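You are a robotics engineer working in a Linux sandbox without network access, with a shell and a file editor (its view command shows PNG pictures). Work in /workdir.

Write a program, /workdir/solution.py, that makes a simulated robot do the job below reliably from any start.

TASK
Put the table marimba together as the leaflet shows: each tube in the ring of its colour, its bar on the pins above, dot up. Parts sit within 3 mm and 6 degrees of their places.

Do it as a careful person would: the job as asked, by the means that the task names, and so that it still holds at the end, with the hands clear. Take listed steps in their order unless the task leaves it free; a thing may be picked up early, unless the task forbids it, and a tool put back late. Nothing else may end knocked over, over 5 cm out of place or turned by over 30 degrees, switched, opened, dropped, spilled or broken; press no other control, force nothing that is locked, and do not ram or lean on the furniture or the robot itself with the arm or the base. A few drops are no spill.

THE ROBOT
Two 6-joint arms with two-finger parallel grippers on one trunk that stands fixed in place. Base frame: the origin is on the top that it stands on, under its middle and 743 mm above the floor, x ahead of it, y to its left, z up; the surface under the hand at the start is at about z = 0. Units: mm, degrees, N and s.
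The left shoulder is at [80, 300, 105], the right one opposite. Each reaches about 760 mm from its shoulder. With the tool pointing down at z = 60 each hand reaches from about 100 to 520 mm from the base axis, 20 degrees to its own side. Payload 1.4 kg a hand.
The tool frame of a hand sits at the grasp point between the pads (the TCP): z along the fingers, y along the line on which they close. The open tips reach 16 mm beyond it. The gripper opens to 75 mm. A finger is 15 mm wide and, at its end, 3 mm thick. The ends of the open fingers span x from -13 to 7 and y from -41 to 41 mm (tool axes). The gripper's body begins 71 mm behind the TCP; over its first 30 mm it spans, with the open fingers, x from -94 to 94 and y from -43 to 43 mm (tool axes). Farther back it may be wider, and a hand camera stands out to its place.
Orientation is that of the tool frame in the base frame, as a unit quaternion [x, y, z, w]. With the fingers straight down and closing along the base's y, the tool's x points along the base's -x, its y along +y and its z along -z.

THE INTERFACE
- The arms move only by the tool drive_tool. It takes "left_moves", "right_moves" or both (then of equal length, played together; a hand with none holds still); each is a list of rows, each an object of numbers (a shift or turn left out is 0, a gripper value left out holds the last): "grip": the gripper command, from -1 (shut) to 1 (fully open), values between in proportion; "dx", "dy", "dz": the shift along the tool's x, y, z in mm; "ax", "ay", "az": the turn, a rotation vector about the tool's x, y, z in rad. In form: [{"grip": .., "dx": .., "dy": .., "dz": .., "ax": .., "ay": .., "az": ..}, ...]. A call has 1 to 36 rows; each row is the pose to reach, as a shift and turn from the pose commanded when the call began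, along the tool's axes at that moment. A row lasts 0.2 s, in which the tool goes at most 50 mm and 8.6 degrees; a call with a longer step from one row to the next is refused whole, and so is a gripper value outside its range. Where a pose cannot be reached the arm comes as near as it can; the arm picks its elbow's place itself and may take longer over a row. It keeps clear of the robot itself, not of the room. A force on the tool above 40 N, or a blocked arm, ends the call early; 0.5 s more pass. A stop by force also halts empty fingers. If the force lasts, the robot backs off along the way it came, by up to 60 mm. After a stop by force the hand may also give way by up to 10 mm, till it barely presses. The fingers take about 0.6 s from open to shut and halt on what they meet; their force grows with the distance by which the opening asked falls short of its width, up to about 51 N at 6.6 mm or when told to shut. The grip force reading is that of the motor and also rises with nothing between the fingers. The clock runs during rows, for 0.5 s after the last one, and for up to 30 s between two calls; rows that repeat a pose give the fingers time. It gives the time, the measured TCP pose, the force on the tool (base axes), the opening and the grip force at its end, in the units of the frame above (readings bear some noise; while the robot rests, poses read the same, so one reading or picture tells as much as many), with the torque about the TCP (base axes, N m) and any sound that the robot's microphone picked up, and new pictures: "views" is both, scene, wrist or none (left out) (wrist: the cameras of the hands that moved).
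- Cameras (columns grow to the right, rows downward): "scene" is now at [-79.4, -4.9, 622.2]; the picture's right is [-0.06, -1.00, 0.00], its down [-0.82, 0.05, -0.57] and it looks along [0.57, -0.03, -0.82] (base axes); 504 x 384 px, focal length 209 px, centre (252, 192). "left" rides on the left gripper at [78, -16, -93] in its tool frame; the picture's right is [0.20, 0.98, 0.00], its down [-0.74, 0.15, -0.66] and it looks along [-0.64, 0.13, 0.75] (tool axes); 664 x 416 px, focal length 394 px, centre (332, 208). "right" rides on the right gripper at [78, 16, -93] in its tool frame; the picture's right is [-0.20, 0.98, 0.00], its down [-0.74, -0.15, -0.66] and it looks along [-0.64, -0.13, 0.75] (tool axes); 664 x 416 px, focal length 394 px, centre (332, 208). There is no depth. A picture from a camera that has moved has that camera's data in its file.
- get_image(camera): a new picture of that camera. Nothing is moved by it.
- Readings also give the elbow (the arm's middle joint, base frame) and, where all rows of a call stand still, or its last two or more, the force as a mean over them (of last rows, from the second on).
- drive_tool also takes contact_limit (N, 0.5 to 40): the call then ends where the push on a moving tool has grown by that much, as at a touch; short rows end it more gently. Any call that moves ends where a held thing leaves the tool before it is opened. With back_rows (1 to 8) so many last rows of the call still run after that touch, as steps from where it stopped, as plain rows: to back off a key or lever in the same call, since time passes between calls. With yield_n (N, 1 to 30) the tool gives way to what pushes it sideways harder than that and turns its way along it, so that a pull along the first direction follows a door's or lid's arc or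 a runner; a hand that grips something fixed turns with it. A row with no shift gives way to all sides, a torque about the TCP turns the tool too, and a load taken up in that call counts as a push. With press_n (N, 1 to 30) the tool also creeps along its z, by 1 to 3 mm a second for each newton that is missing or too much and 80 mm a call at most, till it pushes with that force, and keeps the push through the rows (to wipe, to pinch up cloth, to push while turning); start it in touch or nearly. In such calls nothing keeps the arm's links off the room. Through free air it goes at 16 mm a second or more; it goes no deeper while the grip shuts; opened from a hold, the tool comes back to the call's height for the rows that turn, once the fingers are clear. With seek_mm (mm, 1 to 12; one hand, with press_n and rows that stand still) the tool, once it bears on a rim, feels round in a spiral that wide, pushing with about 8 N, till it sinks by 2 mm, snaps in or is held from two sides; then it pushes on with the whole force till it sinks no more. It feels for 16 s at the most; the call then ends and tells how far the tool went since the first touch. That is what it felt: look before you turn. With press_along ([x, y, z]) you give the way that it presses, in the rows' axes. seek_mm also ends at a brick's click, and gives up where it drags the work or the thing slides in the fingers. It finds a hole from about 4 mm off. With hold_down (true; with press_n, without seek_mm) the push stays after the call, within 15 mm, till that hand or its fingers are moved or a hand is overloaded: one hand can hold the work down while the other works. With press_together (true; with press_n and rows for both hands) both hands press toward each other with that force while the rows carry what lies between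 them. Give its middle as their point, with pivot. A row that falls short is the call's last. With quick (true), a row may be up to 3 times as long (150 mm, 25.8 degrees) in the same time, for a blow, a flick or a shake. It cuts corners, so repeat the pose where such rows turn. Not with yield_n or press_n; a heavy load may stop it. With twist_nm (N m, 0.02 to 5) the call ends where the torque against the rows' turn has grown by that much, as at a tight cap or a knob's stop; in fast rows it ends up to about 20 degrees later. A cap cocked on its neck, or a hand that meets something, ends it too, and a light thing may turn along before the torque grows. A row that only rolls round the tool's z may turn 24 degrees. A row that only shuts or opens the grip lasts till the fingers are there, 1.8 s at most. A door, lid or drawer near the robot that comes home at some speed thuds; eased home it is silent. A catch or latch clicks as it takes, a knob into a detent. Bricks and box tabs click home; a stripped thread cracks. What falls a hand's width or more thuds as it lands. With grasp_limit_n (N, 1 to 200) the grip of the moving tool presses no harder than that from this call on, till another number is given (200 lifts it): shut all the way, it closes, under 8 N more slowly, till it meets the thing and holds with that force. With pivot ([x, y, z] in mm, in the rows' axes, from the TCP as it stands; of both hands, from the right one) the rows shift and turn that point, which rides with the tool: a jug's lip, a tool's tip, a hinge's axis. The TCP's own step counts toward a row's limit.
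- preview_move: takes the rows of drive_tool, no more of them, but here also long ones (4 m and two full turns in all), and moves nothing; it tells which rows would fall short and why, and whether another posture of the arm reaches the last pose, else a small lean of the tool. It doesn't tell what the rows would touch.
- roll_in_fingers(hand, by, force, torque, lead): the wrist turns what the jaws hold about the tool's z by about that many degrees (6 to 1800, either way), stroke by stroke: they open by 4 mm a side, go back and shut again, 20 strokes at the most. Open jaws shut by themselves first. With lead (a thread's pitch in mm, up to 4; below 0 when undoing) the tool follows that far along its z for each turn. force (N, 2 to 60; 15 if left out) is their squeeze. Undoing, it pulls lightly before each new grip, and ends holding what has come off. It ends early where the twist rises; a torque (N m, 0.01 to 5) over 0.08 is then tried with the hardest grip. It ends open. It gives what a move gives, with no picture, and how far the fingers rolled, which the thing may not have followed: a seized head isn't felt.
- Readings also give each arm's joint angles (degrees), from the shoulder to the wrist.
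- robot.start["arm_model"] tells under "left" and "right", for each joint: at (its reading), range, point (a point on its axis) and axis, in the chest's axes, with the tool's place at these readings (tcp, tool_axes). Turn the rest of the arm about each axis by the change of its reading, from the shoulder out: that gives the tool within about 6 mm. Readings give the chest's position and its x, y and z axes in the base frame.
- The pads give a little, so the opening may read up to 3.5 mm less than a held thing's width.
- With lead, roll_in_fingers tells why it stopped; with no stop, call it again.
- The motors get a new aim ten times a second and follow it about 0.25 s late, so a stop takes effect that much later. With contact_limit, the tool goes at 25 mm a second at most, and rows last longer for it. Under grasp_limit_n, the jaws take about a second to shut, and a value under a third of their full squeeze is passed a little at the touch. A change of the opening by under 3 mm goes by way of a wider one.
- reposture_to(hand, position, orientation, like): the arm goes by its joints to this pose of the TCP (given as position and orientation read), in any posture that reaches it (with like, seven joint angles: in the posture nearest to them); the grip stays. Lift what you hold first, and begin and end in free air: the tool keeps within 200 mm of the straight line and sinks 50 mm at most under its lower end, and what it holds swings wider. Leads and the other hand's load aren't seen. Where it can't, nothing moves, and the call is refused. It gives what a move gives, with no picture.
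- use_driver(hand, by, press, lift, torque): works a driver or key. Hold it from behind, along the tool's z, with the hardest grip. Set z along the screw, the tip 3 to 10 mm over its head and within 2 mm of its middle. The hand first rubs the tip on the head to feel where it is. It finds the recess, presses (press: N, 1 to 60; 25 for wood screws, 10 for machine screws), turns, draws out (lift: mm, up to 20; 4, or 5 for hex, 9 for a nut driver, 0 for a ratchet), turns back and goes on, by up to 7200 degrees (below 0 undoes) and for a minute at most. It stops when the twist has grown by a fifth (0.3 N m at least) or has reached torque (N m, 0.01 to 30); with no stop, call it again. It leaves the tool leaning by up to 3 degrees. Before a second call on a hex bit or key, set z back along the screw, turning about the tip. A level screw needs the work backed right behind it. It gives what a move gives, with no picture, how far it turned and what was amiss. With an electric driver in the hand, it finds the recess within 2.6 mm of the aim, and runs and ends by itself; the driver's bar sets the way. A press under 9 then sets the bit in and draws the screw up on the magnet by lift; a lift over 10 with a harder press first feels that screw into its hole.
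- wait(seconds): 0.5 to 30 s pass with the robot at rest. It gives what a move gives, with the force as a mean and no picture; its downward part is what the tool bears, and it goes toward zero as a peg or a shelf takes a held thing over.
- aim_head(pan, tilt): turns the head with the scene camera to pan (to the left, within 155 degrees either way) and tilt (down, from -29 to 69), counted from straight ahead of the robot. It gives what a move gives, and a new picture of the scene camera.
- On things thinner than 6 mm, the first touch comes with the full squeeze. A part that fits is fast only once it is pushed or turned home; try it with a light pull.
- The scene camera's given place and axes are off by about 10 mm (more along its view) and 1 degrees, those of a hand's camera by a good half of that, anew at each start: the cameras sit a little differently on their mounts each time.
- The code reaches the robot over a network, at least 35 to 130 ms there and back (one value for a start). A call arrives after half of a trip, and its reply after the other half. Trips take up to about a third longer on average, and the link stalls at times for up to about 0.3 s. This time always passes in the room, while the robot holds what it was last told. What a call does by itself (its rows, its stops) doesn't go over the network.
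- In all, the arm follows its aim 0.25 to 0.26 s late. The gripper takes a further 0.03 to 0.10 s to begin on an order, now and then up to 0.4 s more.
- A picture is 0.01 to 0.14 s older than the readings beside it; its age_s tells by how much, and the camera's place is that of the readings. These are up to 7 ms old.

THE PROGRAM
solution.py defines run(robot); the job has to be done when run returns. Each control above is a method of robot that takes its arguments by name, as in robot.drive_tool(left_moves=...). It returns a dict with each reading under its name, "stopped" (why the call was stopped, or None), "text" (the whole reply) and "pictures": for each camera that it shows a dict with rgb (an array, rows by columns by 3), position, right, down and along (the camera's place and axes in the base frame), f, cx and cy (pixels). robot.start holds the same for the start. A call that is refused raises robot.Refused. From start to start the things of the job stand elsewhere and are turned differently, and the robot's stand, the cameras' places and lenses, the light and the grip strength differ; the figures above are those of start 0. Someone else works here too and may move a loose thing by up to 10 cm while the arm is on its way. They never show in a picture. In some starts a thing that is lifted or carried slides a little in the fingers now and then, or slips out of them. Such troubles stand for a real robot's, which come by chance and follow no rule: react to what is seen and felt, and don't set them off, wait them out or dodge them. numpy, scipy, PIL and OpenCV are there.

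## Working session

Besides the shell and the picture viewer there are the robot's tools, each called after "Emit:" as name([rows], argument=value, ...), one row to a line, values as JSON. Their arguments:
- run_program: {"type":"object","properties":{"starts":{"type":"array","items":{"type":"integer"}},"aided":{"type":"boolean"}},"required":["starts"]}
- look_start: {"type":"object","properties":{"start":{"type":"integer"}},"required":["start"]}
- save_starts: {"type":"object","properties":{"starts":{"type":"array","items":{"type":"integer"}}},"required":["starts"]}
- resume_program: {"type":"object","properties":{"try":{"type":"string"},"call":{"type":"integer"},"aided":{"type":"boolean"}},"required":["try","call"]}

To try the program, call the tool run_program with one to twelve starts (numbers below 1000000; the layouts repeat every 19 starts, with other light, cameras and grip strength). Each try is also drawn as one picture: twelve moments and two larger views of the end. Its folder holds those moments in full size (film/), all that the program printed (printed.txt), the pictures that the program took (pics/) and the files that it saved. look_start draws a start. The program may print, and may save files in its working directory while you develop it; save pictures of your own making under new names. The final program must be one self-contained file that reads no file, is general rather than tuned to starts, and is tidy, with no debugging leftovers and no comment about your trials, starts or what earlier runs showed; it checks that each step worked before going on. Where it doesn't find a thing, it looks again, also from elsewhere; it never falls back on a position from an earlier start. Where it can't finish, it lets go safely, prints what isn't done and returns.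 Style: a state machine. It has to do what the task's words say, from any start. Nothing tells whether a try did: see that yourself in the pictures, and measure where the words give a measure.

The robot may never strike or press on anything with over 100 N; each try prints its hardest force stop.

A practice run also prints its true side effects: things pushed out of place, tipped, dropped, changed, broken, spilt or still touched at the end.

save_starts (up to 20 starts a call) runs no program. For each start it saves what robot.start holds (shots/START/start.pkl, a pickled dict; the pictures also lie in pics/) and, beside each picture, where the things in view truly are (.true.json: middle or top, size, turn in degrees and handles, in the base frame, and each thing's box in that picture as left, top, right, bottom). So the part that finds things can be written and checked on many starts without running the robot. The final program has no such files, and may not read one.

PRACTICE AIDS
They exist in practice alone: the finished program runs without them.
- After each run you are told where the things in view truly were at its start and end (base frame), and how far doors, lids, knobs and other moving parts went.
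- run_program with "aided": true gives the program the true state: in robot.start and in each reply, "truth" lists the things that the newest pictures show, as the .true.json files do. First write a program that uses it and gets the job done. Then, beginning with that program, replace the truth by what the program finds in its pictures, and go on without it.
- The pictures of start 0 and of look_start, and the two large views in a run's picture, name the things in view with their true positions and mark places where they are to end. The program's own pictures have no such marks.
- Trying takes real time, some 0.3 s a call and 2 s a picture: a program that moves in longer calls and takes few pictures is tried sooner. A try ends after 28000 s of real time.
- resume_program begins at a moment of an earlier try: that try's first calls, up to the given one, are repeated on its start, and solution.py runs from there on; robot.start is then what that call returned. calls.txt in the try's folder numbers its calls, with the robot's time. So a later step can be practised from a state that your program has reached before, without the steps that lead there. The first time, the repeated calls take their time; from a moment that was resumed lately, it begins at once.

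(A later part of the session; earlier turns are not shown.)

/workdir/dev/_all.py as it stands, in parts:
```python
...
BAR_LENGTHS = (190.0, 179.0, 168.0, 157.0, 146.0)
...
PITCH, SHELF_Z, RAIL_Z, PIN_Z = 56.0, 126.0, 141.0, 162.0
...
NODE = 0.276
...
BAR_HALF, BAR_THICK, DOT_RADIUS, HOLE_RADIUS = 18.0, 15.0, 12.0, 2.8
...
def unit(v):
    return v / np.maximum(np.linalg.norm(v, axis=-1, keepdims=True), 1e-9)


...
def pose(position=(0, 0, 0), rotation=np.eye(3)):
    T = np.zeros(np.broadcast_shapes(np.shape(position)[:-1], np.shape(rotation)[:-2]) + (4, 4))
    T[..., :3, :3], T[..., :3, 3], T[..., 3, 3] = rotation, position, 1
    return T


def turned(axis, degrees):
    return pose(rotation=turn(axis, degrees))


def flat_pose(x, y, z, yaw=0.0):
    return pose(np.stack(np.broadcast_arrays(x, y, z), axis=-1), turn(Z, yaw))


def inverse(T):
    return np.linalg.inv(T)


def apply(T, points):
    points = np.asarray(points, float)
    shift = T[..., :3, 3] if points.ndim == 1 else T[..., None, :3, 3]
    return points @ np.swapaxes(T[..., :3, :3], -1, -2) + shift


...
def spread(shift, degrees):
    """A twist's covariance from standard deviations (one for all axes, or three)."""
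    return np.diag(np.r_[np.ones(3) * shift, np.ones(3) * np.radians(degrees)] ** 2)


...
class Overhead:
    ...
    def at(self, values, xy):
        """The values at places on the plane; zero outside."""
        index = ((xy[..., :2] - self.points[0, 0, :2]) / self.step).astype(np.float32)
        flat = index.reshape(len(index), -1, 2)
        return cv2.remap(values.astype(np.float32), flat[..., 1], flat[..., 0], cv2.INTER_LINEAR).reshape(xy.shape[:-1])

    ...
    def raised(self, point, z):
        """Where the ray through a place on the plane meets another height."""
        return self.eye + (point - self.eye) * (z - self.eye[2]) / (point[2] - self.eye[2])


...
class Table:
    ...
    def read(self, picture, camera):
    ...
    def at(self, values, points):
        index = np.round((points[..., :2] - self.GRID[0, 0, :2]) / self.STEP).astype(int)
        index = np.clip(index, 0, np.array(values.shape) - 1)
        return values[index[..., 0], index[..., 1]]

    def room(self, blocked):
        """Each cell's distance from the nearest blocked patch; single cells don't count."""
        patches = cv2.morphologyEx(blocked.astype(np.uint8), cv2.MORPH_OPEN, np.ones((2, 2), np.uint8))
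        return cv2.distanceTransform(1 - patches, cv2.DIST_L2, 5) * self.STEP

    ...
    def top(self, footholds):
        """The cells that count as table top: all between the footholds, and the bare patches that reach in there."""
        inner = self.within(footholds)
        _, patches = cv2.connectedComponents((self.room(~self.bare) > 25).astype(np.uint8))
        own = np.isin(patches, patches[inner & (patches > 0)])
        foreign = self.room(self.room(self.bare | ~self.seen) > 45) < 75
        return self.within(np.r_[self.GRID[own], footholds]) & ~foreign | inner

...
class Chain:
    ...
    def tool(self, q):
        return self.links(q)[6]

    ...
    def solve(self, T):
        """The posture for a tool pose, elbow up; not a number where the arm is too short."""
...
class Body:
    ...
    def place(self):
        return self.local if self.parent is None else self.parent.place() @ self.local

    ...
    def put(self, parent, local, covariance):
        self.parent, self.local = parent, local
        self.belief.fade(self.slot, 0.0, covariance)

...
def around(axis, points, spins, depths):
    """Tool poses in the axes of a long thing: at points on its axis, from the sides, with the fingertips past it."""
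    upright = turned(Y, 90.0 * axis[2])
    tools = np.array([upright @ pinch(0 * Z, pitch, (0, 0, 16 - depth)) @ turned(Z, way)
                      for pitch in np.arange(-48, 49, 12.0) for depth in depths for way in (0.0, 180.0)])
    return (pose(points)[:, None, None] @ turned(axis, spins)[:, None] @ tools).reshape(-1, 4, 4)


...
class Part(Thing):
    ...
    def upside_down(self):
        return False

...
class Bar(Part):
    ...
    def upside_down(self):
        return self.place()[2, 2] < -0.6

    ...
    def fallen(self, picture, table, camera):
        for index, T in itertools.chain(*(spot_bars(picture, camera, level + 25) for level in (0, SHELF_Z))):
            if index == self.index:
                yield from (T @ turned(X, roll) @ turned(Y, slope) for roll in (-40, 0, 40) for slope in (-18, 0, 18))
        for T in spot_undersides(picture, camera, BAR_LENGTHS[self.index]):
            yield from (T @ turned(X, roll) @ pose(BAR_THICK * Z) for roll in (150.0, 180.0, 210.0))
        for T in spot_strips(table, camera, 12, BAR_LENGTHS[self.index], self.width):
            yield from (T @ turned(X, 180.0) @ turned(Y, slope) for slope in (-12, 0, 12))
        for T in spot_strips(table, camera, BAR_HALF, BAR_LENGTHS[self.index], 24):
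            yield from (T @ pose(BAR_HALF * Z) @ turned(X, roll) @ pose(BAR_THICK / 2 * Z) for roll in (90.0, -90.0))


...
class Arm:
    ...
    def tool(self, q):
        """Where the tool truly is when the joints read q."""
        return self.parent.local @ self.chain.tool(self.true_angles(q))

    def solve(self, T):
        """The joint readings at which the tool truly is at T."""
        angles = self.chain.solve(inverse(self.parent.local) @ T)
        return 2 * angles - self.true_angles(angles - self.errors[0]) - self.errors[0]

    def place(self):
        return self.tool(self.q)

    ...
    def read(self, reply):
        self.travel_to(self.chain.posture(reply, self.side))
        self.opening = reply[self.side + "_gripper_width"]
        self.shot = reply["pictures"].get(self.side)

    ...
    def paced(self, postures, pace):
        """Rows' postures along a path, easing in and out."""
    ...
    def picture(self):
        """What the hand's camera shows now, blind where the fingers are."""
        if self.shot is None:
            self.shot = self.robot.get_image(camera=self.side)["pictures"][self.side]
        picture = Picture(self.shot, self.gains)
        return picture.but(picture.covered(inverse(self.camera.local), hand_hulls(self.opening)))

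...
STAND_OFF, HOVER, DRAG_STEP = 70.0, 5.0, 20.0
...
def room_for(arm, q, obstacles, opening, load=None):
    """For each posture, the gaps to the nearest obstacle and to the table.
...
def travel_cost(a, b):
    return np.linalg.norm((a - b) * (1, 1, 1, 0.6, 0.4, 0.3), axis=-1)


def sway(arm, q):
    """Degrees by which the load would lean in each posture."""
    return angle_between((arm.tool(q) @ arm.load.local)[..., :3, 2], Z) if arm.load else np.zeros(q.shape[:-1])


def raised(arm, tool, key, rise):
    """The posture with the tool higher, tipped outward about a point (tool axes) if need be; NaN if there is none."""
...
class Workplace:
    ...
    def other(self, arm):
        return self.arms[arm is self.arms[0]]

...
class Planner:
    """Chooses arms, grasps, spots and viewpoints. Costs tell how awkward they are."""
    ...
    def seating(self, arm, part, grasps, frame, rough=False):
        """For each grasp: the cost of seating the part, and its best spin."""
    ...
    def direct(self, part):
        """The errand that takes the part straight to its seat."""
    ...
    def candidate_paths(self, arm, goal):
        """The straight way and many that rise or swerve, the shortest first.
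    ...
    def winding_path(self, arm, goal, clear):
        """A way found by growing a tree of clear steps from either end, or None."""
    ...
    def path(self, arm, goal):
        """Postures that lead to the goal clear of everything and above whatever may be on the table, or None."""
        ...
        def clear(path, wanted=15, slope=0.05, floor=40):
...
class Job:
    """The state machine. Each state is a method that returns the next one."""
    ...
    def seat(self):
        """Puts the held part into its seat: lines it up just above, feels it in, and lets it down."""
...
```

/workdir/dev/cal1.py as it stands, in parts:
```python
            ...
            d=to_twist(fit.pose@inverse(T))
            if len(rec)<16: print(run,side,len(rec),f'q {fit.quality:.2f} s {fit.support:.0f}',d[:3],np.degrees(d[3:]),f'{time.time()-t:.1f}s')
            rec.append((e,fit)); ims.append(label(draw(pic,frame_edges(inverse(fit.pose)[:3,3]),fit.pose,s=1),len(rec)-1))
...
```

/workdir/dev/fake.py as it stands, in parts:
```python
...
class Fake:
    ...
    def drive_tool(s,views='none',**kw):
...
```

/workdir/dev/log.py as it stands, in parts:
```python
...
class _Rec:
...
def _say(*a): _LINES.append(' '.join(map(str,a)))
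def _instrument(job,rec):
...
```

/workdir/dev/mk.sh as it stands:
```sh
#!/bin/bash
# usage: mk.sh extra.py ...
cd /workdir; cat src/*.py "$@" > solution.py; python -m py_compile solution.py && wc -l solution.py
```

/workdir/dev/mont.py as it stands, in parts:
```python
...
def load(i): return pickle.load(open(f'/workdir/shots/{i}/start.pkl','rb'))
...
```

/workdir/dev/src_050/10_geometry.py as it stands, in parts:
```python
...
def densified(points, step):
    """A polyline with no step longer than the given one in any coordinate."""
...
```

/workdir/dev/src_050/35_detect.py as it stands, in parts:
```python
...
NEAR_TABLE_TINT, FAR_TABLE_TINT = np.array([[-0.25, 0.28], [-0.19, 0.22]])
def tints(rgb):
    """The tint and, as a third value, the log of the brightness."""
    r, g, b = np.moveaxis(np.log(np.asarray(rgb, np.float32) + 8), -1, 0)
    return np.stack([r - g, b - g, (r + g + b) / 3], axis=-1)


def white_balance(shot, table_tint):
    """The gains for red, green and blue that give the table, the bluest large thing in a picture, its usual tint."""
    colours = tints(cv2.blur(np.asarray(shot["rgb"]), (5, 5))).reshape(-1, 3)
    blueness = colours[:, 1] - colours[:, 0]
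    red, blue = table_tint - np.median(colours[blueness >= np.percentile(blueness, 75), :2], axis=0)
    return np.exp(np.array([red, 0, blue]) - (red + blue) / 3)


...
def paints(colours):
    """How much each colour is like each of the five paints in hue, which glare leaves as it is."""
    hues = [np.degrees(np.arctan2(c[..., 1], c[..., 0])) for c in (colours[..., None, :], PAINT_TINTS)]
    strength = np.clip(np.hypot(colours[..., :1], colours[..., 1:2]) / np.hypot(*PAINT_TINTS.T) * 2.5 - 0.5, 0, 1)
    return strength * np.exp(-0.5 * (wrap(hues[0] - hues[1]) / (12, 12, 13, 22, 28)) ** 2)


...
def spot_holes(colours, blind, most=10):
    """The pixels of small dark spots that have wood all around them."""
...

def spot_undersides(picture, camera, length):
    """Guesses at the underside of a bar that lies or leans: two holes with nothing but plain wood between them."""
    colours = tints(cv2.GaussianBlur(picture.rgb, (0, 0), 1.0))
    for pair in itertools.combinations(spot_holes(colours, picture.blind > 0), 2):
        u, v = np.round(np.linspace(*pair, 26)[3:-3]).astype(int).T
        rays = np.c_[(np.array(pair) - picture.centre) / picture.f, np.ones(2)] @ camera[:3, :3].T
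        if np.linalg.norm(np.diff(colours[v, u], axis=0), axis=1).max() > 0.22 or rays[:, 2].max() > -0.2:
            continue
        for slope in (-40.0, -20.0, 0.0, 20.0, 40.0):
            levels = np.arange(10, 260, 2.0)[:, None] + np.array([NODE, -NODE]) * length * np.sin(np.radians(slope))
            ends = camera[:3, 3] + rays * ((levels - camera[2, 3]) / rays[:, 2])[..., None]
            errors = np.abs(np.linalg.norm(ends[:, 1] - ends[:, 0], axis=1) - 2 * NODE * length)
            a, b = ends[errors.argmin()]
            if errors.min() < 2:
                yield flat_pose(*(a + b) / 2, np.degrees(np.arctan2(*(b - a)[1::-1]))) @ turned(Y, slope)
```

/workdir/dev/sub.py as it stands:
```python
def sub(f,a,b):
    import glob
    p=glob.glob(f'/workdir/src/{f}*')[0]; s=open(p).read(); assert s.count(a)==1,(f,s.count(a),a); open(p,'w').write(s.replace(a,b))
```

View /workdir/view/a.png

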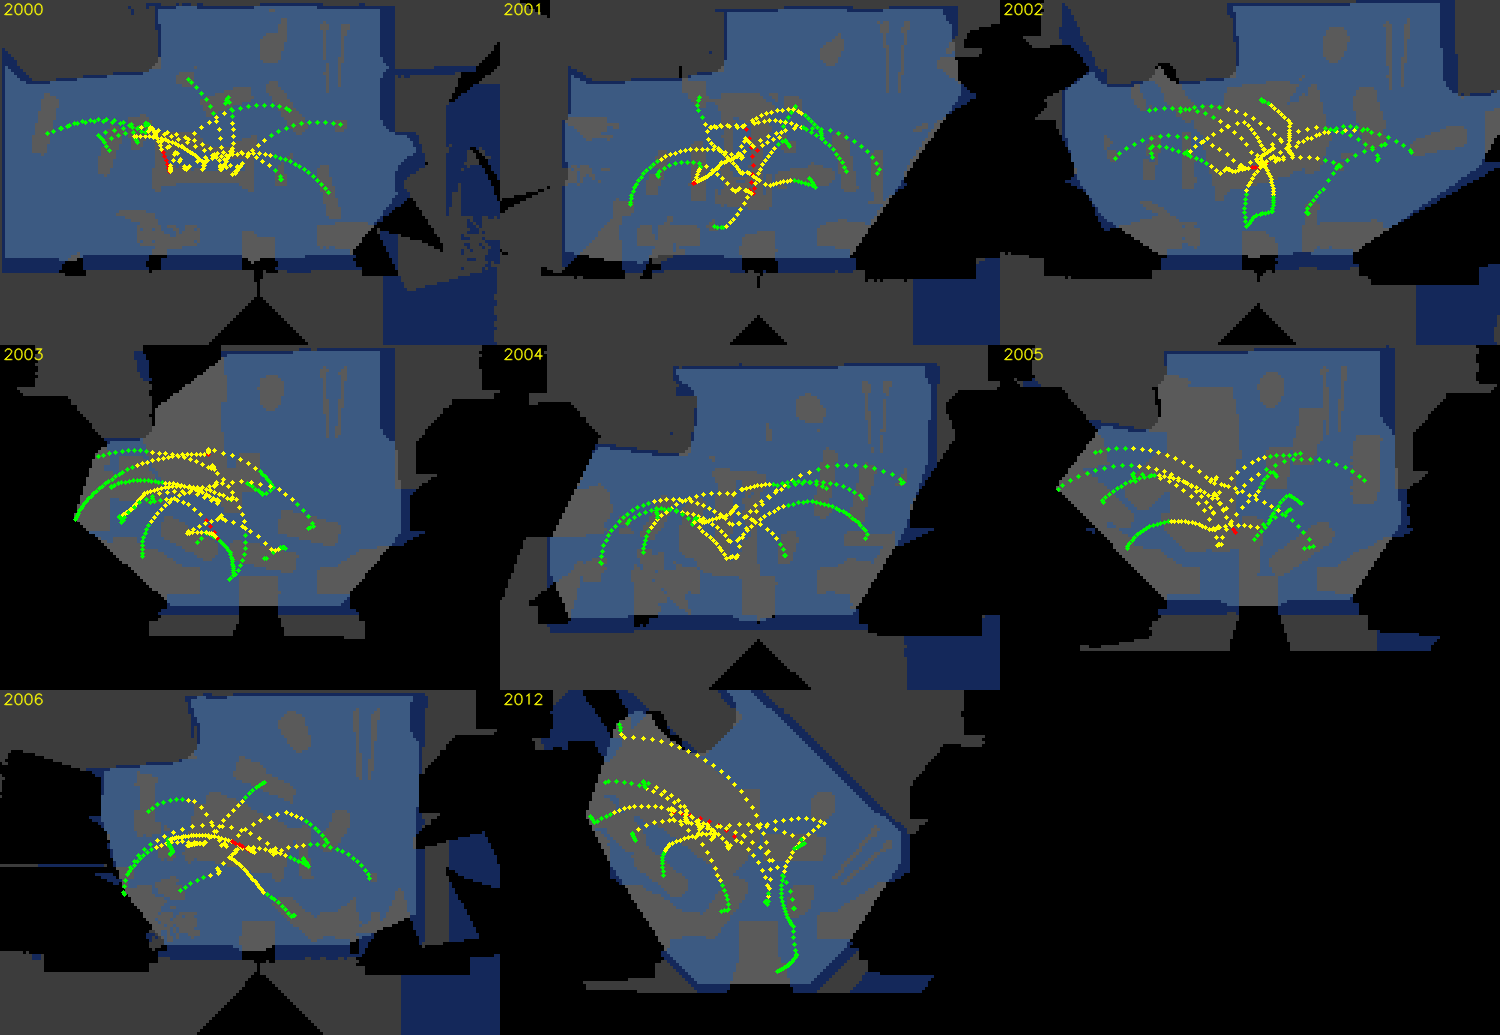

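```bash
cd /workdir/dev; cat > q6.py <<'EOF'
from lib import *
import types
cases=[pickle.loads(b) for b in pickle.load(open(f'/tmp/paths_052_start2012.pkl','rb'))]
w,arm,goal,r=next(c for c in cases if c[1].load.name=='blue tube')
part=arm.load; arm.load=None; arm.q=arm.PARKED.copy()
pl=Planner(w); wp=pl.winding_path; used=[]
def wp2(*a,**k): used.append(1); return wp(*a,**k)
pl.winding_path=wp2
for xy in ((-103,43),(-120,20),(-60,90),(-150,-20),(-91,-60),(-130,-100)):
    for a in w.arms: a.load=None; a.q=a.PARKED.copy()
    part.put(None,pose((*xy,62)),spread(1,1))
    e=pl.direct(part)
    if e.arm is None: print(xy,'none'); continue
    a=e.arm; a.q=a.solve(pose(30*Z)@part.place()@e.approach); a.opening=34.5
    part.put(a,inverse(e.grasp),spread(1,1)); a.load=part
    (c,),(spin,)=pl.seating(a,part,e.grasp[None],w.frame.place())
    above=pose((part.entry+HOVER)*Z)@w.frame.place()@part.seat@spin@e.grasp; keys=apply(part.local,part.keys)
    g=raised(a,above,keys.mean(0),PIN_Z+22-apply(above,keys)[:,2].min())
    print(xy,a.side,round(e.cost,1),a.q.round(),g.round())
    for k in range(4):
        used.clear(); t=time.time(); r=pl.path(a,g); P=a.tool(a.paced(r,1.))[:,:3,3]
        edge=(P[:,0]-P[:,1]+330)/2**.5
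        print('   rrt' if used else '   cand',len(P),'zmax',P[:,2].max().round(),'edge min',edge.min().round(),'n<100',(edge<100).sum(),'z there',P[edge<120,2].max(initial=0).round(),'sway',sway(a,a.paced(r,1.)).max().round(),f'{time.time()-t:.1f}s')
EOF
python q6.py
```

```text
(-103, 43) left 8.1 [131.  17.  96.  73.  95. -46.] [ 48.   1.  83.  85.  99. -97.]
   rrt 42 zmax 499.0 edge min 100.0 n<100 6 z there 499.0 sway 96.0 4.5s
   rrt 45 zmax 366.0 edge min 41.0 n<100 12 z there 311.0 sway 75.0 5.2s
   rrt 31 zmax 377.0 edge min 70.0 n<100 6 z there 315.0 sway 61.0 4.3s
   cand 39 zmax 376.0 edge min 84.0 n<100 7 z there 370.0 sway 64.0 3.6s
(-120, 20) left 11.7 [132.  13. 101.  67. 122.  96.] [ 41.  -4.  87.  67. 106.  32.]
   rrt 42 zmax 299.0 edge min 20.0 n<100 19 z there 299.0 sway 31.0 4.7s
   rrt 50 zmax 296.0 edge min 92.0 n<100 4 z there 261.0 sway 40.0 4.0s
   rrt 47 zmax 297.0 edge min 44.0 n<100 21 z there 297.0 sway 17.0 4.6s
   rrt 48 zmax 388.0 edge min -20.0 n<100 21 z there 388.0 sway 67.0 4.2s
(-60, 90) left 6.0 [137.  -3. 120.  66. 102. -69.] [ 21.   2.  83.  86.  72. 107.]
   cand 61 zmax 242.0 edge min 134.0 n<100 0 z there 0.0 sway 53.0 2.0s
   cand 60 zmax 303.0 edge min 134.0 n<100 0 z there 0.0 sway 45.0 1.9s
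   cand 61 zmax 321.0 edge min 134.0 n<100 0 z there 0.0 sway 52.0 2.1s
   cand 62 zmax 326.0 edge min 134.0 n<100 0 z there 0.0 sway 33.0 1.7s
(-150, -20) left 6.0 [ 134.   16.   98.   60.  102. -103.] [ 21.   2.  83.  86.  72. 107.]
   rrt 77 zmax 403.0 edge min -13.0 n<100 28 z there 403.0 sway 89.0 8.0s
   rrt 68 zmax 524.0 edge min -88.0 n<100 35 z there 524.0 sway 102.0 8.1s
   rrt 66 zmax 537.0 edge min 12.0 n<100 35 z there 537.0 sway 110.0 8.8s
   rrt 64 zmax 492.0 edge min 37.0 n<100 25 z there 410.0 sway 100.0 8.5s
(-91, -60) right 9.2 [132.  -0. 116.  59. 119.  85.] [ 60.  40.  26.  84. 107.  38.]
   rrt 46 zmax 303.0 edge min 218.0 n<100 0 z there 0.0 sway 52.0 2.2s
   rrt 33 zmax 324.0 edge min 214.0 n<100 0 z there 0.0 sway 25.0 2.6s
   rrt 42 zmax 428.0 edge min 216.0 n<100 0 z there 0.0 sway 38.0 2.7s
   rrt 41 zmax 311.0 edge min 210.0 n<100 0 z there 0.0 sway 33.0 3.0s
(-130, -100) right 5.8 [135. -13. 127.  39.  91.   8.] [58. 38. 30. 81. 96. 18.]
   cand 39 zmax 374.0 edge min 215.0 n<100 0 z there 0.0 sway 34.0 2.4s
   cand 30 zmax 407.0 edge min 218.0 n<100 0 z there 0.0 sway 32.0 2.5s
   cand 48 zmax 657.0 edge min 168.0 n<100 0 z there 0.0 sway 99.0 2.6s
   cand 33 zmax 379.0 edge min 221.0 n<100 0 z there 0.0 sway 36.0 2.3s
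```

```bash
cd /workdir/dev; grep -n "def densified" -A9 ../src/*.py | cut -d- -f3-; grep -n "def clearance" -A16 ../src/10_geometry.py; cat > ed.py <<'EOF'
from sub import sub
sub('65','''    def path(self, arm, goal):
''','''    def eased(self, arm, path, clear):
        """The path, bent by random steps so that a load is no higher, more tipped or more exposed than it need be."""
        table, obstacles = self.work.table, self.work.obstacles(arm)
        inland = table.room(~table.top(np.array(self.work.footholds)))

        def risks(paths):
            points, (gaps, _) = arm.tool(paths)[..., :3, 3], room_for(arm, paths, obstacles, arm.opening, arm.load)
            excess = np.array([points[..., 2] - 280, 3 * (sway(arm, paths) - 25),
                               100 - table.at(inland, points), 6 * (30 - gaps)])
            excess -= excess[..., [0, -1]].max(axis=-1, keepdims=True, initial=0)
            return np.maximum(excess, 0).sum(axis=0).mean(axis=-1)

        path = densified(path, 12)
        along = np.linspace(0, 1, len(path))[:, None]
        for _ in range(250):
            if risks(path) < 4:
                break
            peaks, powers, sizes = self.rng.uniform((0.05, 1, 1), (0.95, 5, 8), (20, 3)).T[..., None, None]
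            bumps = np.minimum(along / peaks, (1 - along) / (1 - peaks)) ** powers
            smoothed = np.r_[path[:1], (path[:-2] + 4 * path[1:-1] + path[2:]) / 6, path[-1:]]
            trials = np.r_[[path, smoothed], path + bumps * sizes * self.rng.normal(size=(20, 1, 6))]
            costs = risks(trials) + travel_cost(trials[:, 1:], trials[:, :-1]).sum(axis=1) / 5
            path = next((trials[n] for n in np.argsort(costs) if n == 0 or clear(trials[n])))
        return path

    def path(self, arm, goal):
''')
sub('65','''        paths = self.candidate_paths(arm, goal)
        for demands in ((30, 0.2, 20 + max([35] + standing)), ()):
            for path in paths:
                if clear(path, *demands):
                    return path
        return self.winding_path(arm, goal, clear)
''','''        def roomy(path):
            return clear(path, 30, 0.2, 20 + max([35] + standing))

        paths = self.candidate_paths(arm, goal)
        for check, path in itertools.product((roomy, clear), paths):
            if check(path):
                break
        else:
            path = self.winding_path(arm, goal, clear)
        return self.eased(arm, path, check) if arm.load and path is not None else path
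''')
EOF
python ed.py; python q6.py; python q5.py new
```

```text
../src/10_geometry.py:118:def densified(points, step):
    """A polyline with no step longer than the given one in any coordinate."""
    result = [np.array(points[:1], float)]
        n = max(1, int(np.ceil(np.abs(b - a).max() / step)))
        result.append(a + (b - a) * (np.arange(1, n + 1) / n)[:, None])
    return np.vstack(result)


# A box with its half sizes, or an upright cylinder within that box.
167:def clearance(points, solids, enough=60.0):
168-    """Each point's distance from the nearest solid, below zero inside, and no more than enough."""
169-    flat = points.reshape(-1, 3)
170-    result = np.full(len(flat), enough)
171-    for solid in solids if len(flat) else ():
172-        d = (flat - solid.pose[:3, 3]) @ solid.pose[:3, :3]
173-        beyond = np.abs(d) - solid.half
174-        close = np.flatnonzero((beyond[:, 0] < enough) & (beyond[:, 1] < enough) & (beyond[:, 2] < enough))
175-        beyond = beyond[close]
176-        if solid.round:
177-            beyond = np.c_[np.hypot(d[close, 0], d[close, 1]) - solid.half[0], beyond[:, 2]]
178-        distance = np.linalg.norm(np.maximum(beyond, 0), axis=1) + np.minimum(beyond.max(axis=1), 0)
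179-        result[close] = np.minimum(result[close], distance)
180-    return result.reshape(points.shape[:-1])
(-103, 43) left 8.1 [131.  17.  96.  73.  95. -46.] [ 48.   1.  83.  85.  99. -97.]
   rrt 26 zmax 276.0 edge min 65.0 n<100 7 z there 177.0 sway 29.0 4.6s
   rrt 27 zmax 234.0 edge min 115.0 n<100 0 z there 130.0 sway 29.0 4.5s
   cand 28 zmax 290.0 edge min 106.0 n<100 0 z there 172.0 sway 26.0 1.9s
   rrt 28 zmax 256.0 edge min 70.0 n<100 9 z there 256.0 sway 32.0 4.7s
(-120, 20) left 11.7 [132.  13. 101.  67. 122.  96.] [ 41.  -4.  87.  67. 106.  32.]
   rrt 42 zmax 277.0 edge min 34.0 n<100 10 z there 181.0 sway 25.0 4.9s
   cand 33 zmax 244.0 edge min 14.0 n<100 9 z there 182.0 sway 30.0 4.6s
   cand 36 zmax 279.0 edge min -22.0 n<100 11 z there 269.0 sway 26.0 4.3s
   rrt 41 zmax 277.0 edge min 57.0 n<100 17 z there 267.0 sway 26.0 5.0s
(-60, 90) left 6.0 [137.  -3. 120.  66. 102. -69.] [ 21.   2.  83.  86.  72. 107.]
   cand 59 zmax 289.0 edge min 135.0 n<100 0 z there 0.0 sway 27.0 2.9s
   cand 59 zmax 243.0 edge min 136.0 n<100 0 z there 0.0 sway 29.0 1.6s
   cand 56 zmax 235.0 edge min 131.0 n<100 0 z there 0.0 sway 33.0 9.6s
   cand 62 zmax 256.0 edge min 136.0 n<100 0 z there 0.0 sway 34.0 2.5s
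(-150, -20) left 6.0 [ 134.   16.   98.   60.  102. -103.] [ 21.   2.  83.  86.  72. 107.]
   rrt 68 zmax 237.0 edge min 4.0 n<100 27 z there 171.0 sway 30.0 9.1s
   rrt 64 zmax 235.0 edge min -10.0 n<100 28 z there 203.0 sway 30.0 9.4s
   rrt 64 zmax 272.0 edge min 20.0 n<100 31 z there 174.0 sway 29.0 7.2s
   rrt 73 zmax 235.0 edge min -17.0 n<100 41 z there 181.0 sway 33.0 10.5s
(-91, -60) right 9.2 [132.  -0. 116.  59. 119.  85.] [ 60.  40.  26.  84. 107.  38.]
   rrt 32 zmax 269.0 edge min 212.0 n<100 0 z there 0.0 sway 10.0 2.0s
   rrt 31 zmax 308.0 edge min 215.0 n<100 0 z there 0.0 sway 26.0 2.8s
   rrt 34 zmax 289.0 edge min 214.0 n<100 0 z there 0.0 sway 18.0 2.1s
   cand 34 zmax 301.0 edge min 216.0 n<100 0 z there 0.0 sway 25.0 2.1s
(-130, -100) right 5.8 [135. -13. 127.  39.  91.   8.] [58. 38. 30. 81. 96. 18.]
   cand 34 zmax 242.0 edge min 194.0 n<100 0 z there 0.0 sway 30.0 3.3s
   rrt 31 zmax 301.0 edge min 200.0 n<100 0 z there 0.0 sway 21.0 3.0s
   rrt 36 zmax 292.0 edge min 175.0 n<100 0 z there 0.0 sway 25.0 3.5s
   cand 33 zmax 297.0 edge min 216.0 n<100 0 z there 0.0 sway 28.0 3.0s
rows zmax n>300 edge<100 edge<50 fence<120 sway gap cpu
[ 21.66 256.88   0.05   1.73   0.56   0.45  14.6   34.4    0.6 ]
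[ 59.   320.3    2.    23.    12.    16.    33.08  42.     3.47]
[ 6.   66.55  0.    0.    0.    0.    2.15  8.91  0.02]
```

View /workdir/view/a.png

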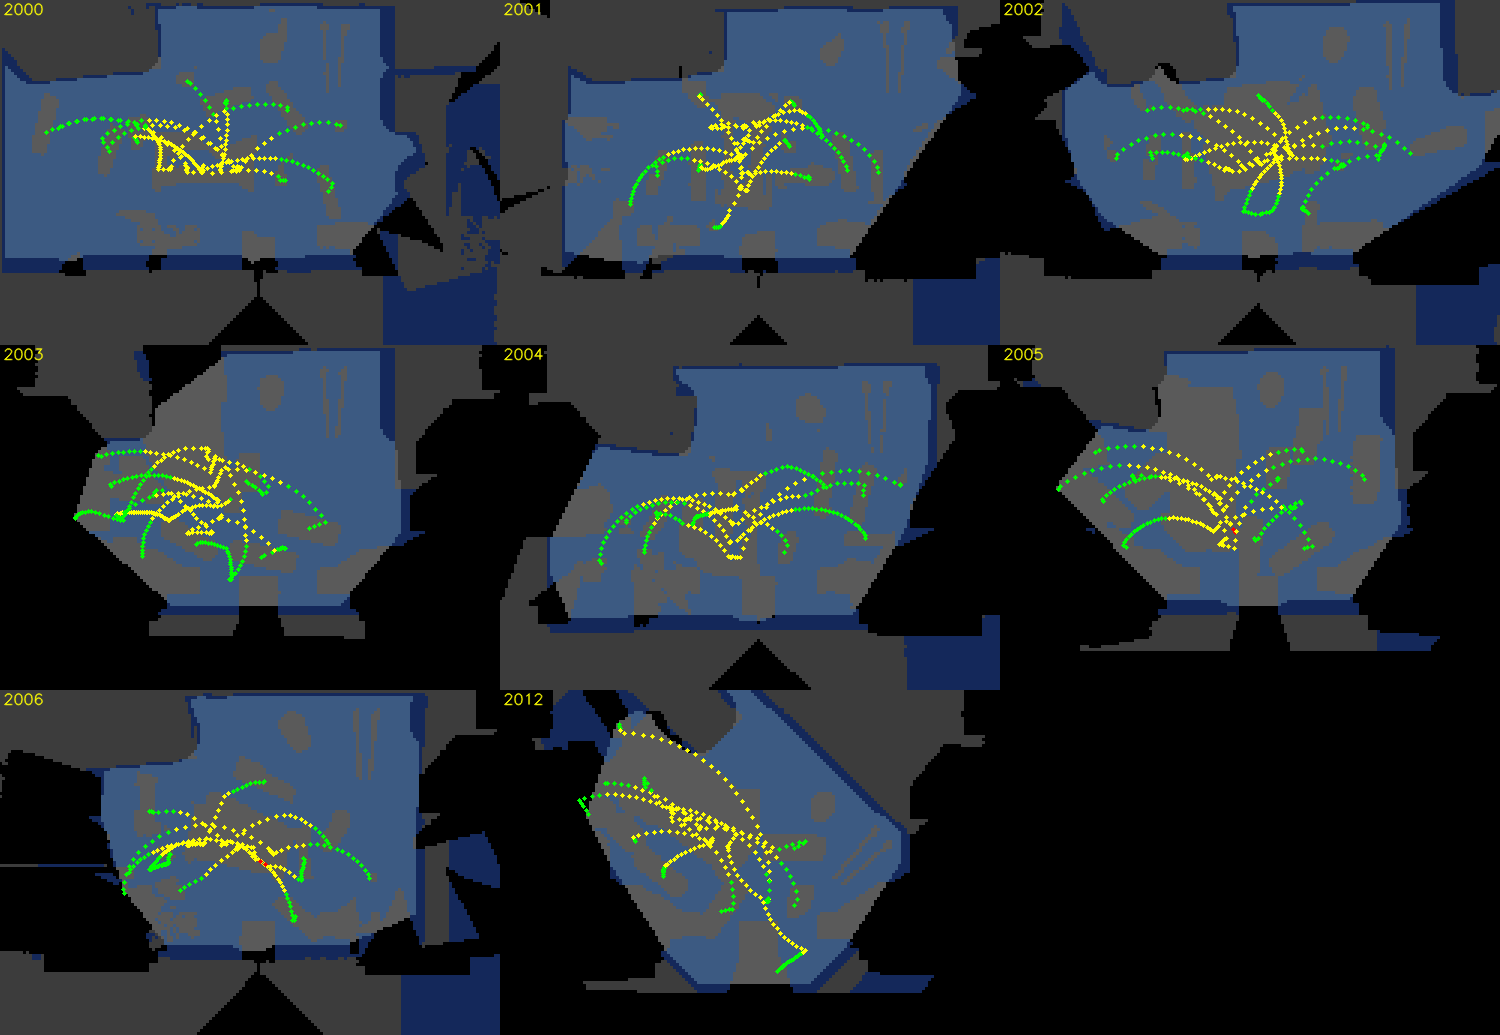

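```bash
cd /workdir/dev; cat > ed.py <<'EOF'
from sub import sub
import re
s=open('../src/65_planner.py').read()
a=s.index('    def eased('); b=s.index('    def path(self')
sub('65',s[a:b],'''    def eased(self, arm, path, clear):
        """The path, bent by random steps till the load stays low, level, over the table and well clear of things."""
        table, obstacles = self.work.table, self.work.obstacles(arm)
        top = table.top(np.array(self.work.footholds))
        inland = table.room(~top) - table.room(top)
        path = densified(path, 12)
        along = np.linspace(0, 1, len(path))

        def risks(paths):
            points, (gaps, _) = arm.tool(paths)[..., :3, 3], room_for(arm, paths, obstacles, arm.opening, arm.load)
            excess = np.maximum([points[..., 2] - 280, 3 * (sway(arm, paths) - 25),
                                 2 * (100 - table.at(inland, points)), 6 * (30 - gaps)], 0)
            excused = excess[..., :1] * (1 - along) ** 2 + excess[..., -1:] * along ** 2
            return np.maximum(excess - excused, 0).sum(axis=0).mean(axis=-1)

        for _ in range(250):
            if risks(path) < 4:
                break
            peaks, powers, sizes = self.rng.uniform((0.05, 1, 1), (0.95, 5, 8), (20, 3)).T[..., None]
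            bumps = sizes * np.minimum(along / peaks, (1 - along) / (1 - peaks)) ** powers
            smoothed = np.r_[path[:1], (path[:-2] + 4 * path[1:-1] + path[2:]) / 6, path[-1:]]
            trials = np.r_[[path, smoothed], path + bumps[..., None] * self.rng.normal(size=(20, 1, 6))]
            costs = risks(trials) + travel_cost(trials[:, 1:], trials[:, :-1]).sum(axis=1) / 5
            path = next(trials[n] for n in np.argsort(costs) if n == 0 or clear(trials[n]))
        return path

''')
EOF
python ed.py; sed -i "s/f'{time.time()-t:.1f}s')/f'{time.time()-t:.1f}s','gap',room_for(a,a.paced(r,1.),w.obstacles(a),a.opening,a.load)[0].min().round(),'h',room_for(a,a.paced(r,1.)[6:],w.obstacles(a),a.opening,a.load)[1].min().round())/" q6.py; python q6.py; python q5.py new
```

```text
(-103, 43) left 8.1 [131.  17.  96.  73.  95. -46.] [ 48.   1.  83.  85.  99. -97.]
   rrt 23 zmax 266.0 edge min 110.0 n<100 0 z there 190.0 sway 24.0 5.0s gap 18.0 h 157.0
   cand 27 zmax 283.0 edge min 128.0 n<100 0 z there 0.0 sway 24.0 3.7s gap 17.0 h 113.0
   rrt 26 zmax 259.0 edge min 118.0 n<100 0 z there 123.0 sway 31.0 5.0s gap 16.0 h 110.0
   rrt 31 zmax 234.0 edge min 107.0 n<100 0 z there 158.0 sway 31.0 4.8s gap 15.0 h 94.0
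(-120, 20) left 11.7 [132.  13. 101.  67. 122.  96.] [ 41.  -4.  87.  67. 106.  32.]
   cand 28 zmax 308.0 edge min 106.0 n<100 0 z there 99.0 sway 19.0 3.8s gap 7.0 h 59.0
   rrt 32 zmax 231.0 edge min 108.0 n<100 0 z there 129.0 sway 27.0 4.4s gap 4.0 h 44.0
   rrt 46 zmax 272.0 edge min 74.0 n<100 9 z there 133.0 sway 20.0 4.5s gap 4.0 h 60.0
   rrt 37 zmax 283.0 edge min 61.0 n<100 14 z there 220.0 sway 17.0 4.6s gap 4.0 h 64.0
(-60, 90) left 6.0 [137.  -3. 120.  66. 102. -69.] [ 21.   2.  83.  86.  72. 107.]
   cand 59 zmax 255.0 edge min 135.0 n<100 0 z there 0.0 sway 32.0 3.1s gap 26.0 h 105.0
   cand 61 zmax 266.0 edge min 134.0 n<100 0 z there 0.0 sway 29.0 2.1s gap 27.0 h 88.0
   cand 59 zmax 278.0 edge min 136.0 n<100 0 z there 0.0 sway 29.0 2.1s gap 26.0 h 120.0
   cand 60 zmax 292.0 edge min 135.0 n<100 0 z there 0.0 sway 31.0 3.1s gap 27.0 h 95.0
(-150, -20) left 6.0 [ 134.   16.   98.   60.  102. -103.] [ 21.   2.  83.  86.  72. 107.]
   rrt 68 zmax 239.0 edge min 107.0 n<100 0 z there 135.0 sway 24.0 18.9s gap 22.0 h 39.0
   rrt 67 zmax 235.0 edge min 82.0 n<100 17 z there 190.0 sway 28.0 18.4s gap 27.0 h 50.0
   rrt 64 zmax 235.0 edge min 38.0 n<100 14 z there 142.0 sway 25.0 18.5s gap 24.0 h 53.0
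   rrt 70 zmax 235.0 edge min 64.0 n<100 10 z there 133.0 sway 20.0 18.2s gap 26.0 h 52.0
(-91, -60) right 9.2 [132.  -0. 116.  59. 119.  85.] [ 60.  40.  26.  84. 107.  38.]
   rrt 35 zmax 292.0 edge min 216.0 n<100 0 z there 0.0 sway 23.0 3.7s gap 6.0 h 36.0
   rrt 41 zmax 295.0 edge min 218.0 n<100 0 z there 0.0 sway 20.0 2.7s gap 5.0 h 69.0
   rrt 34 zmax 287.0 edge min 214.0 n<100 0 z there 0.0 sway 15.0 2.7s gap 5.0 h 66.0
   rrt 37 zmax 276.0 edge min 216.0 n<100 0 z there 0.0 sway 21.0 2.4s gap 5.0 h 41.0
(-130, -100) right 5.8 [135. -13. 127.  39.  91.   8.] [58. 38. 30. 81. 96. 18.]
   cand 30 zmax 281.0 edge min 216.0 n<100 0 z there 0.0 sway 23.0 2.9s gap 27.0 h 170.0
   cand 38 zmax 277.0 edge min 215.0 n<100 0 z there 0.0 sway 22.0 3.5s gap 23.0 h 125.0
   cand 30 zmax 283.0 edge min 215.0 n<100 0 z there 0.0 sway 24.0 2.9s gap 29.0 h 172.0
   rrt 30 zmax 285.0 edge min 215.0 n<100 0 z there 0.0 sway 27.0 3.3s gap 27.0 h 184.0
rows zmax n>300 edge<100 edge<50 fence<120 sway gap cpu
[ 21.65 256.62   0.05   1.68   0.42   0.35  14.58  34.32   0.62]
[ 59.   320.3    2.    21.     8.    15.    33.08  42.     3.46]
[ 6.   66.55  0.    0.    0.    0.    2.15  8.91  0.02]
```

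```bash
cd /workdir/dev; cat > ed.py <<'EOF'
from sub import sub
sub('65','''            points, (gaps, _) = arm.tool(paths)[..., :3, 3], room_for(arm, paths, obstacles, arm.opening, arm.load)
            excess = np.maximum([points[..., 2] - 280, 3 * (sway(arm, paths) - 25),
                                 2 * (100 - table.at(inland, points)), 6 * (30 - gaps)], 0)
''','''            points = arm.tool(paths)[..., :3, 3]
            gaps, heights = room_for(arm, paths, obstacles, arm.opening, arm.load)
            excess = np.maximum([points[..., 2] - 280, 3 * (sway(arm, paths) - 25),
                                 2 * (100 - table.at(inland, points)), 6 * (30 - gaps), 3 * (70 - heights)], 0)
''')
sub('65','''            path = self.winding_path(arm, goal, clear)
''','''            check, path = clear, self.winding_path(arm, goal, clear)
''')
EOF
python ed.py; python q5.py new; cp -r ../src src_eased
cat > ed.py <<'EOF'
from sub import sub
s=open('../src/35_detect.py').read()
sub('35',s[s.index('def spot_undersides'):],'''def spot_fallen_bars(picture, camera, i):
    """Guesses at a bar that lies, leans or stands: two holes with nothing but plain wood, or its dot, between them."""
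    colours, length, eye = tints(cv2.GaussianBlur(picture.rgb, (0, 0), 1.0)), BAR_LENGTHS[i], camera[:3, 3]
    for pair in itertools.combinations(spot_holes(colours, picture.blind > 0), 2):
        u, v = np.round(np.linspace(*pair, 26)[3:-3]).astype(int).T
        rays = np.c_[(np.array(pair) - picture.centre) / picture.f, np.ones(2)] @ camera[:3, :3].T
        plain = np.linalg.norm(np.diff(colours[v, u], axis=0), axis=1) < 0.22
        dotted = plain[:3].all() and plain[-3:].all() and np.sort(paints(colours[v, u])[6:-6, i])[-4] > 0.5
        if not (plain.all() or dotted) or rays[:, 2].max() > -0.2:
            continue
        face = turned(X, 180.0) @ pose(BAR_THICK * Z) if plain.all() else np.eye(4)
        for slope in (-72.0, -56.0, -40.0, -20.0, 0.0, 20.0, 40.0, 56.0, 72.0):
            fall = length * np.sin(np.radians(slope))
            middles = abs(fall) / 2 + np.arange(-10, 260 if abs(slope) < 45 else 30, 2.0)
            levels = middles[:, None] + np.array([NODE, -NODE]) * fall
            ends = eye + rays * ((levels - eye[2]) / rays[:, 2])[..., None]
            errors = np.abs(np.linalg.norm(ends[:, 1] - ends[:, 0], axis=1) - 2 * NODE * length)
            a, b = ends[errors.argmin()]
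            if errors.min() < 2:
                T = flat_pose(*(a + b) / 2, np.degrees(np.arctan2(*(b - a)[1::-1]))) @ turned(Y, slope)
                rolled = T @ turned(X, np.array([-75.0, -30.0, 0.0, 30.0, 75.0]))
                yield from rolled[rolled[:, :3, 2] @ unit(eye - T[:3, 3]) > 0.25] @ face
''')
sub('47','''        for T in spot_undersides(picture, camera, BAR_LENGTHS[self.index]):
            yield from (T @ turned(X, roll) @ pose(BAR_THICK * Z) for roll in (150.0, 180.0, 210.0))
''','''        yield from spot_fallen_bars(picture, camera, self.index)
''')
EOF
python ed.py; grep -n "upside_down\|around(" ../src/*.py
cat > res.py <<'EOF'

def run(robot):
    import json
    cfg=json.load(open('/workdir/dev/resume.json')); first,_=_pk.load(open(cfg['log'],'rb'))
    r=robot.drive_tool(left_moves=[{'grip':1,'dz':-10}]*5,right_moves=[{'grip':1,'dz':-10}]*5,views='both')
    rec=_Rec(robot); rec.start={**first,**r}; job=Job(rec); _instrument(job,rec); w=job.work
    for a in w.arms: a.gains=white_balance(first['pictures'][a.side],NEAR_TABLE_TINT)
    for p in w.parts[:cfg['seated']]: p.put(w.frame,p.seat,spread(1,1)); p.found=True; w.frame.seated.append(p)
    lost=w.parts[cfg['seated']]; lost.last_seen=pose(np.array(cfg['near'],float)); job.MOST_TROUBLES=cfg.get('troubles',3)
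    ch=job.choose
    def choose():
        if lost in w.frame.seated: _print('seated'); return None
        return ch()
    job.choose=choose
    try: job.run()
    except Exception:
        _say(_tb.format_exc()); _print(_tb.format_exc()[-900:])
    finally:
        open('trace.txt','w').write('\n'.join(_LINES)+'\n'); _pk.dump((rec.start,rec.log),open('log.pkl','wb'))
EOF
```

```text
rows zmax n>300 edge<100 edge<50 fence<120 sway gap cpu
[ 21.66 256.82   0.05   1.68   0.42   0.35  14.6   34.32   0.63]
[ 59.   320.3    2.    21.     8.    15.    33.08  42.     3.6 ]
[ 6.   71.81  0.    0.    0.    0.    2.2   8.91  0.02]
../src/47_things.py:18:def around(axis, points, spins, depths):
../src/47_things.py:129:    def upside_down(self):
../src/47_things.py:169:        return [(around(Z, body, spins, (3, 6, 11)), 2 * TUBE_RADIUS),
../src/47_things.py:170:                (around(Z, [-COLLAR_HEIGHT / 2 * Z], spins, (3, 6, 11)), self.width)]
../src/47_things.py:217:    def upside_down(self):
../src/47_things.py:222:        if not self.upside_down():
../src/47_things.py:253:            yield around(X, points, (roll, roll + 180.0), depths), sides @ (self.width, BAR_THICK)
```

```bash
cd /workdir/dev; cat > ed.py <<'EOF'
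from sub import sub
sub('65','''        along = np.linspace(0, 1, len(path))
''','''        along, level = np.linspace(0, 1, len(path)), sway(arm, path[[0, -1]]).max(initial=25)
''')
sub('65','''3 * (sway(arm, paths) - 25),''','''3 * (sway(arm, paths) - level),''')
EOF
python ed.py; cp ../src/65_planner.py src_eased/
cat > ed.py <<'EOF'
from sub import sub
sub('47','''    def upside_down(self):
        return False

''','''    def must_topple(self, grasp):
        """Whether the part, held like that, can't simply be laid down the right way up."""
        return False

''')
sub('47','''    def upside_down(self):
        return self.place()[2, 2] < -0.6

    def looseness(self, grasps):
        """A bar that has to be turned over is best held by one end, with the fingers pointing to the other."""
        if not self.upside_down():
''','''    def on_end(self):
        return abs(self.place()[2, 0]) > 0.8

    def must_topple(self, grasp):
        return grasp[2, 2] > 0.3 or abs(grasp[0, 2]) > 0.8

    def looseness(self, grasps):
        """A bar that has to be turned over is best held by one end, with the fingers pointing to the other."""
        if self.place()[2, 2] > -0.6 and not self.on_end():
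''')
sub('47','''a bar that is held by an end from its underside: tool poses''','''a bar that is held by an end, dot up: tool poses''')
sub('47','''sides @ (self.width, BAR_THICK)
''','''sides @ (self.width, BAR_THICK)
        if self.on_end():
            upper = np.sign(self.place()[2, 0])
            tip = pose((upper * (BAR_LENGTHS[self.index] / 2 - 14), 0, -BAR_THICK / 2)) @ turned(Y, 90 * upper)
            yield tip @ around(X, [0 * Z], (0.0,), (11, 16)), self.width
''')
sub('70','''        if grasp[2, 2] > 0.3 and isinstance(part, Bar):
''','''        if part.must_topple(grasp):
''')
sub('70','''"""Stands a bar that is held from its underside on its far end, and lays it down with its dot up."""''','''"""Stands a bar that is held by one end on the other, and lays it down with its dot up."""''')
EOF
python ed.py; echo '{"log":"/workdir/runs/049_start21/log.pkl","seated":7,"near":[420,-120,100],"troubles":2}' > resume.json; ./mk.sh dev/log.py dev/res.py; python calls.py 049_start21 378 386; sed -n 378,386p ../runs/049_start21/calls.txt
```

```text
2617 solution.py
378 drive_tool right 5 t1153.9 [ 339.1 -394.3   16.5] F [-0.9  0.4  1.2] w 35.0 g 51.7  
379 drive_tool right 5 t1155.5 [ 337.6 -393.6   43.4] F [-0.1  0.5 -1.3] w 35.0 g 51.9  
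380 drive_tool right 19 t1161.9 [334.9 -19.7 220.8] F [-0.2  0.1 -0.7] w 41.3 g 0.1  
381 drive_tool right 5 t1163.5 [334.6 -19.2 220.7] F [-0.3  0.  -1. ] w 41.3 g 0.2  
382 drive_tool right 5 t1165.4 [334.8 -19.4 220.6] F [-0.3 -1.5 -0.4] w 0.0 g 27.6  
383 drive_tool right 5 t1167.3 [334.8 -19.5 220.7] F [-1.2 -1.7 -0.9] w 32.2 g 0.0  
384 drive_tool right 17 t1171.4 [ 245.2 -386.4  279.8] F [ 1.  -0.5  0.3] w 32.2 g 0.1  
385 aim_head right 0 t1173.0 [ 245.1 -386.4  279.7] F [0.4 0.4 0.7] w 32.2 g 0.1  
386 aim_head right 0 t1176.0 [ 245.1 -386.5  279.6] F [ 0.5  0.5 -0.1] w 32.2 g 0.2  
378 1153.9 s drive_tool
379 1155.5 s drive_tool
380 1161.9 s drive_tool
381 1163.5 s drive_tool
382 1165.4 s drive_tool
383 1167.3 s drive_tool
384 1171.4 s drive_tool
385 1173.0 s aim_head
386 1176.0 s aim_head
```

Emit:
resume_program(try="049_start21", call=382, aided=true)

```text
start 21: the program ran to its end; ended at 1242 s after 15 calls; force stops 0; side effects: none; picture: runs/053_start21/film.png
truly, at the start (base frame, mm): marimba frame middle [336.0, -14.0, 81.0], turned -89.0 degrees; red-collared tube middle [205.0, 0.0, 53.0], turned -118.0 degrees; red-dotted bar middle [117.0, -102.0, 8.0], turned -20.0 degrees; orange-collared tube middle [252.0, -574.0, 47.0], turned -155.0 degrees; orange-dotted bar middle [393.0, 202.0, 8.0], turned 94.0 degrees; yellow-collared tube middle [367.0, 266.0, 40.0], turned 55.0 degrees; yellow-dotted bar middle [344.0, -408.0, 8.0], turned 14.0 degrees; green-collared tube middle [196.0, 261.0, 35.0], turned 130.0 degrees; green-dotted bar middle [482.0, -271.0, 8.0], turned -131.0 degrees; blue-dotted bar middle [323.0, 469.0, 8.0], turned 50.0 degrees; leaflet middle [632.0, 389.0, 133.0], turned -90.0 degrees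; beeswax tin lid middle [660.0, -240.0, 27.0], turned -90.0 degrees; beeswax tin middle [660.0, -240.0, 15.0], turned -90.0 degrees; marimba mallet middle [640.0, -420.0, 11.0], turned -86.0 degrees; marimba mallet middle [640.0, -470.0, 11.0], turned -95.0 degrees
truly, at the end (base frame, mm): marimba frame middle [339.0, -11.0, 81.0], turned -90.0 degrees; red-collared tube middle [297.0, 312.0, 16.0], turned -4.0 degrees; red-dotted bar middle [307.0, 87.0, 149.0], turned 130.0 degrees; orange-collared tube middle [338.0, 46.0, 91.0], turned -54.0 degrees; orange-dotted bar middle [337.0, 10.0, 159.0], turned 173.0 degrees; yellow-collared tube middle [367.0, 266.0, 40.0], turned 54.0 degrees; yellow-dotted bar middle [431.0, -72.0, 82.0], turned 93.0 degrees; green-collared tube middle [325.0, -42.0, 140.0], turned 22.0 degrees; green-dotted bar middle [482.0, -271.0, 8.0], turned -131.0 degrees; blue-collared tube middle [16.0, 114.0, 17.0], turned -44.0 degrees; blue-dotted bar middle [323.0, 469.0, 8.0], turned 50.0 degrees; leaflet middle [632.0, 389.0, 133.0], turned -90.0 degrees
[7 1208s] calibrate: the frame is not where it was
[10 1224s] calibrate: the frame is not where it was
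[13 1236s] calibrate: the frame is not where it was
[14 1242s] Not in place: yellow bar, green bar, blue bar
```

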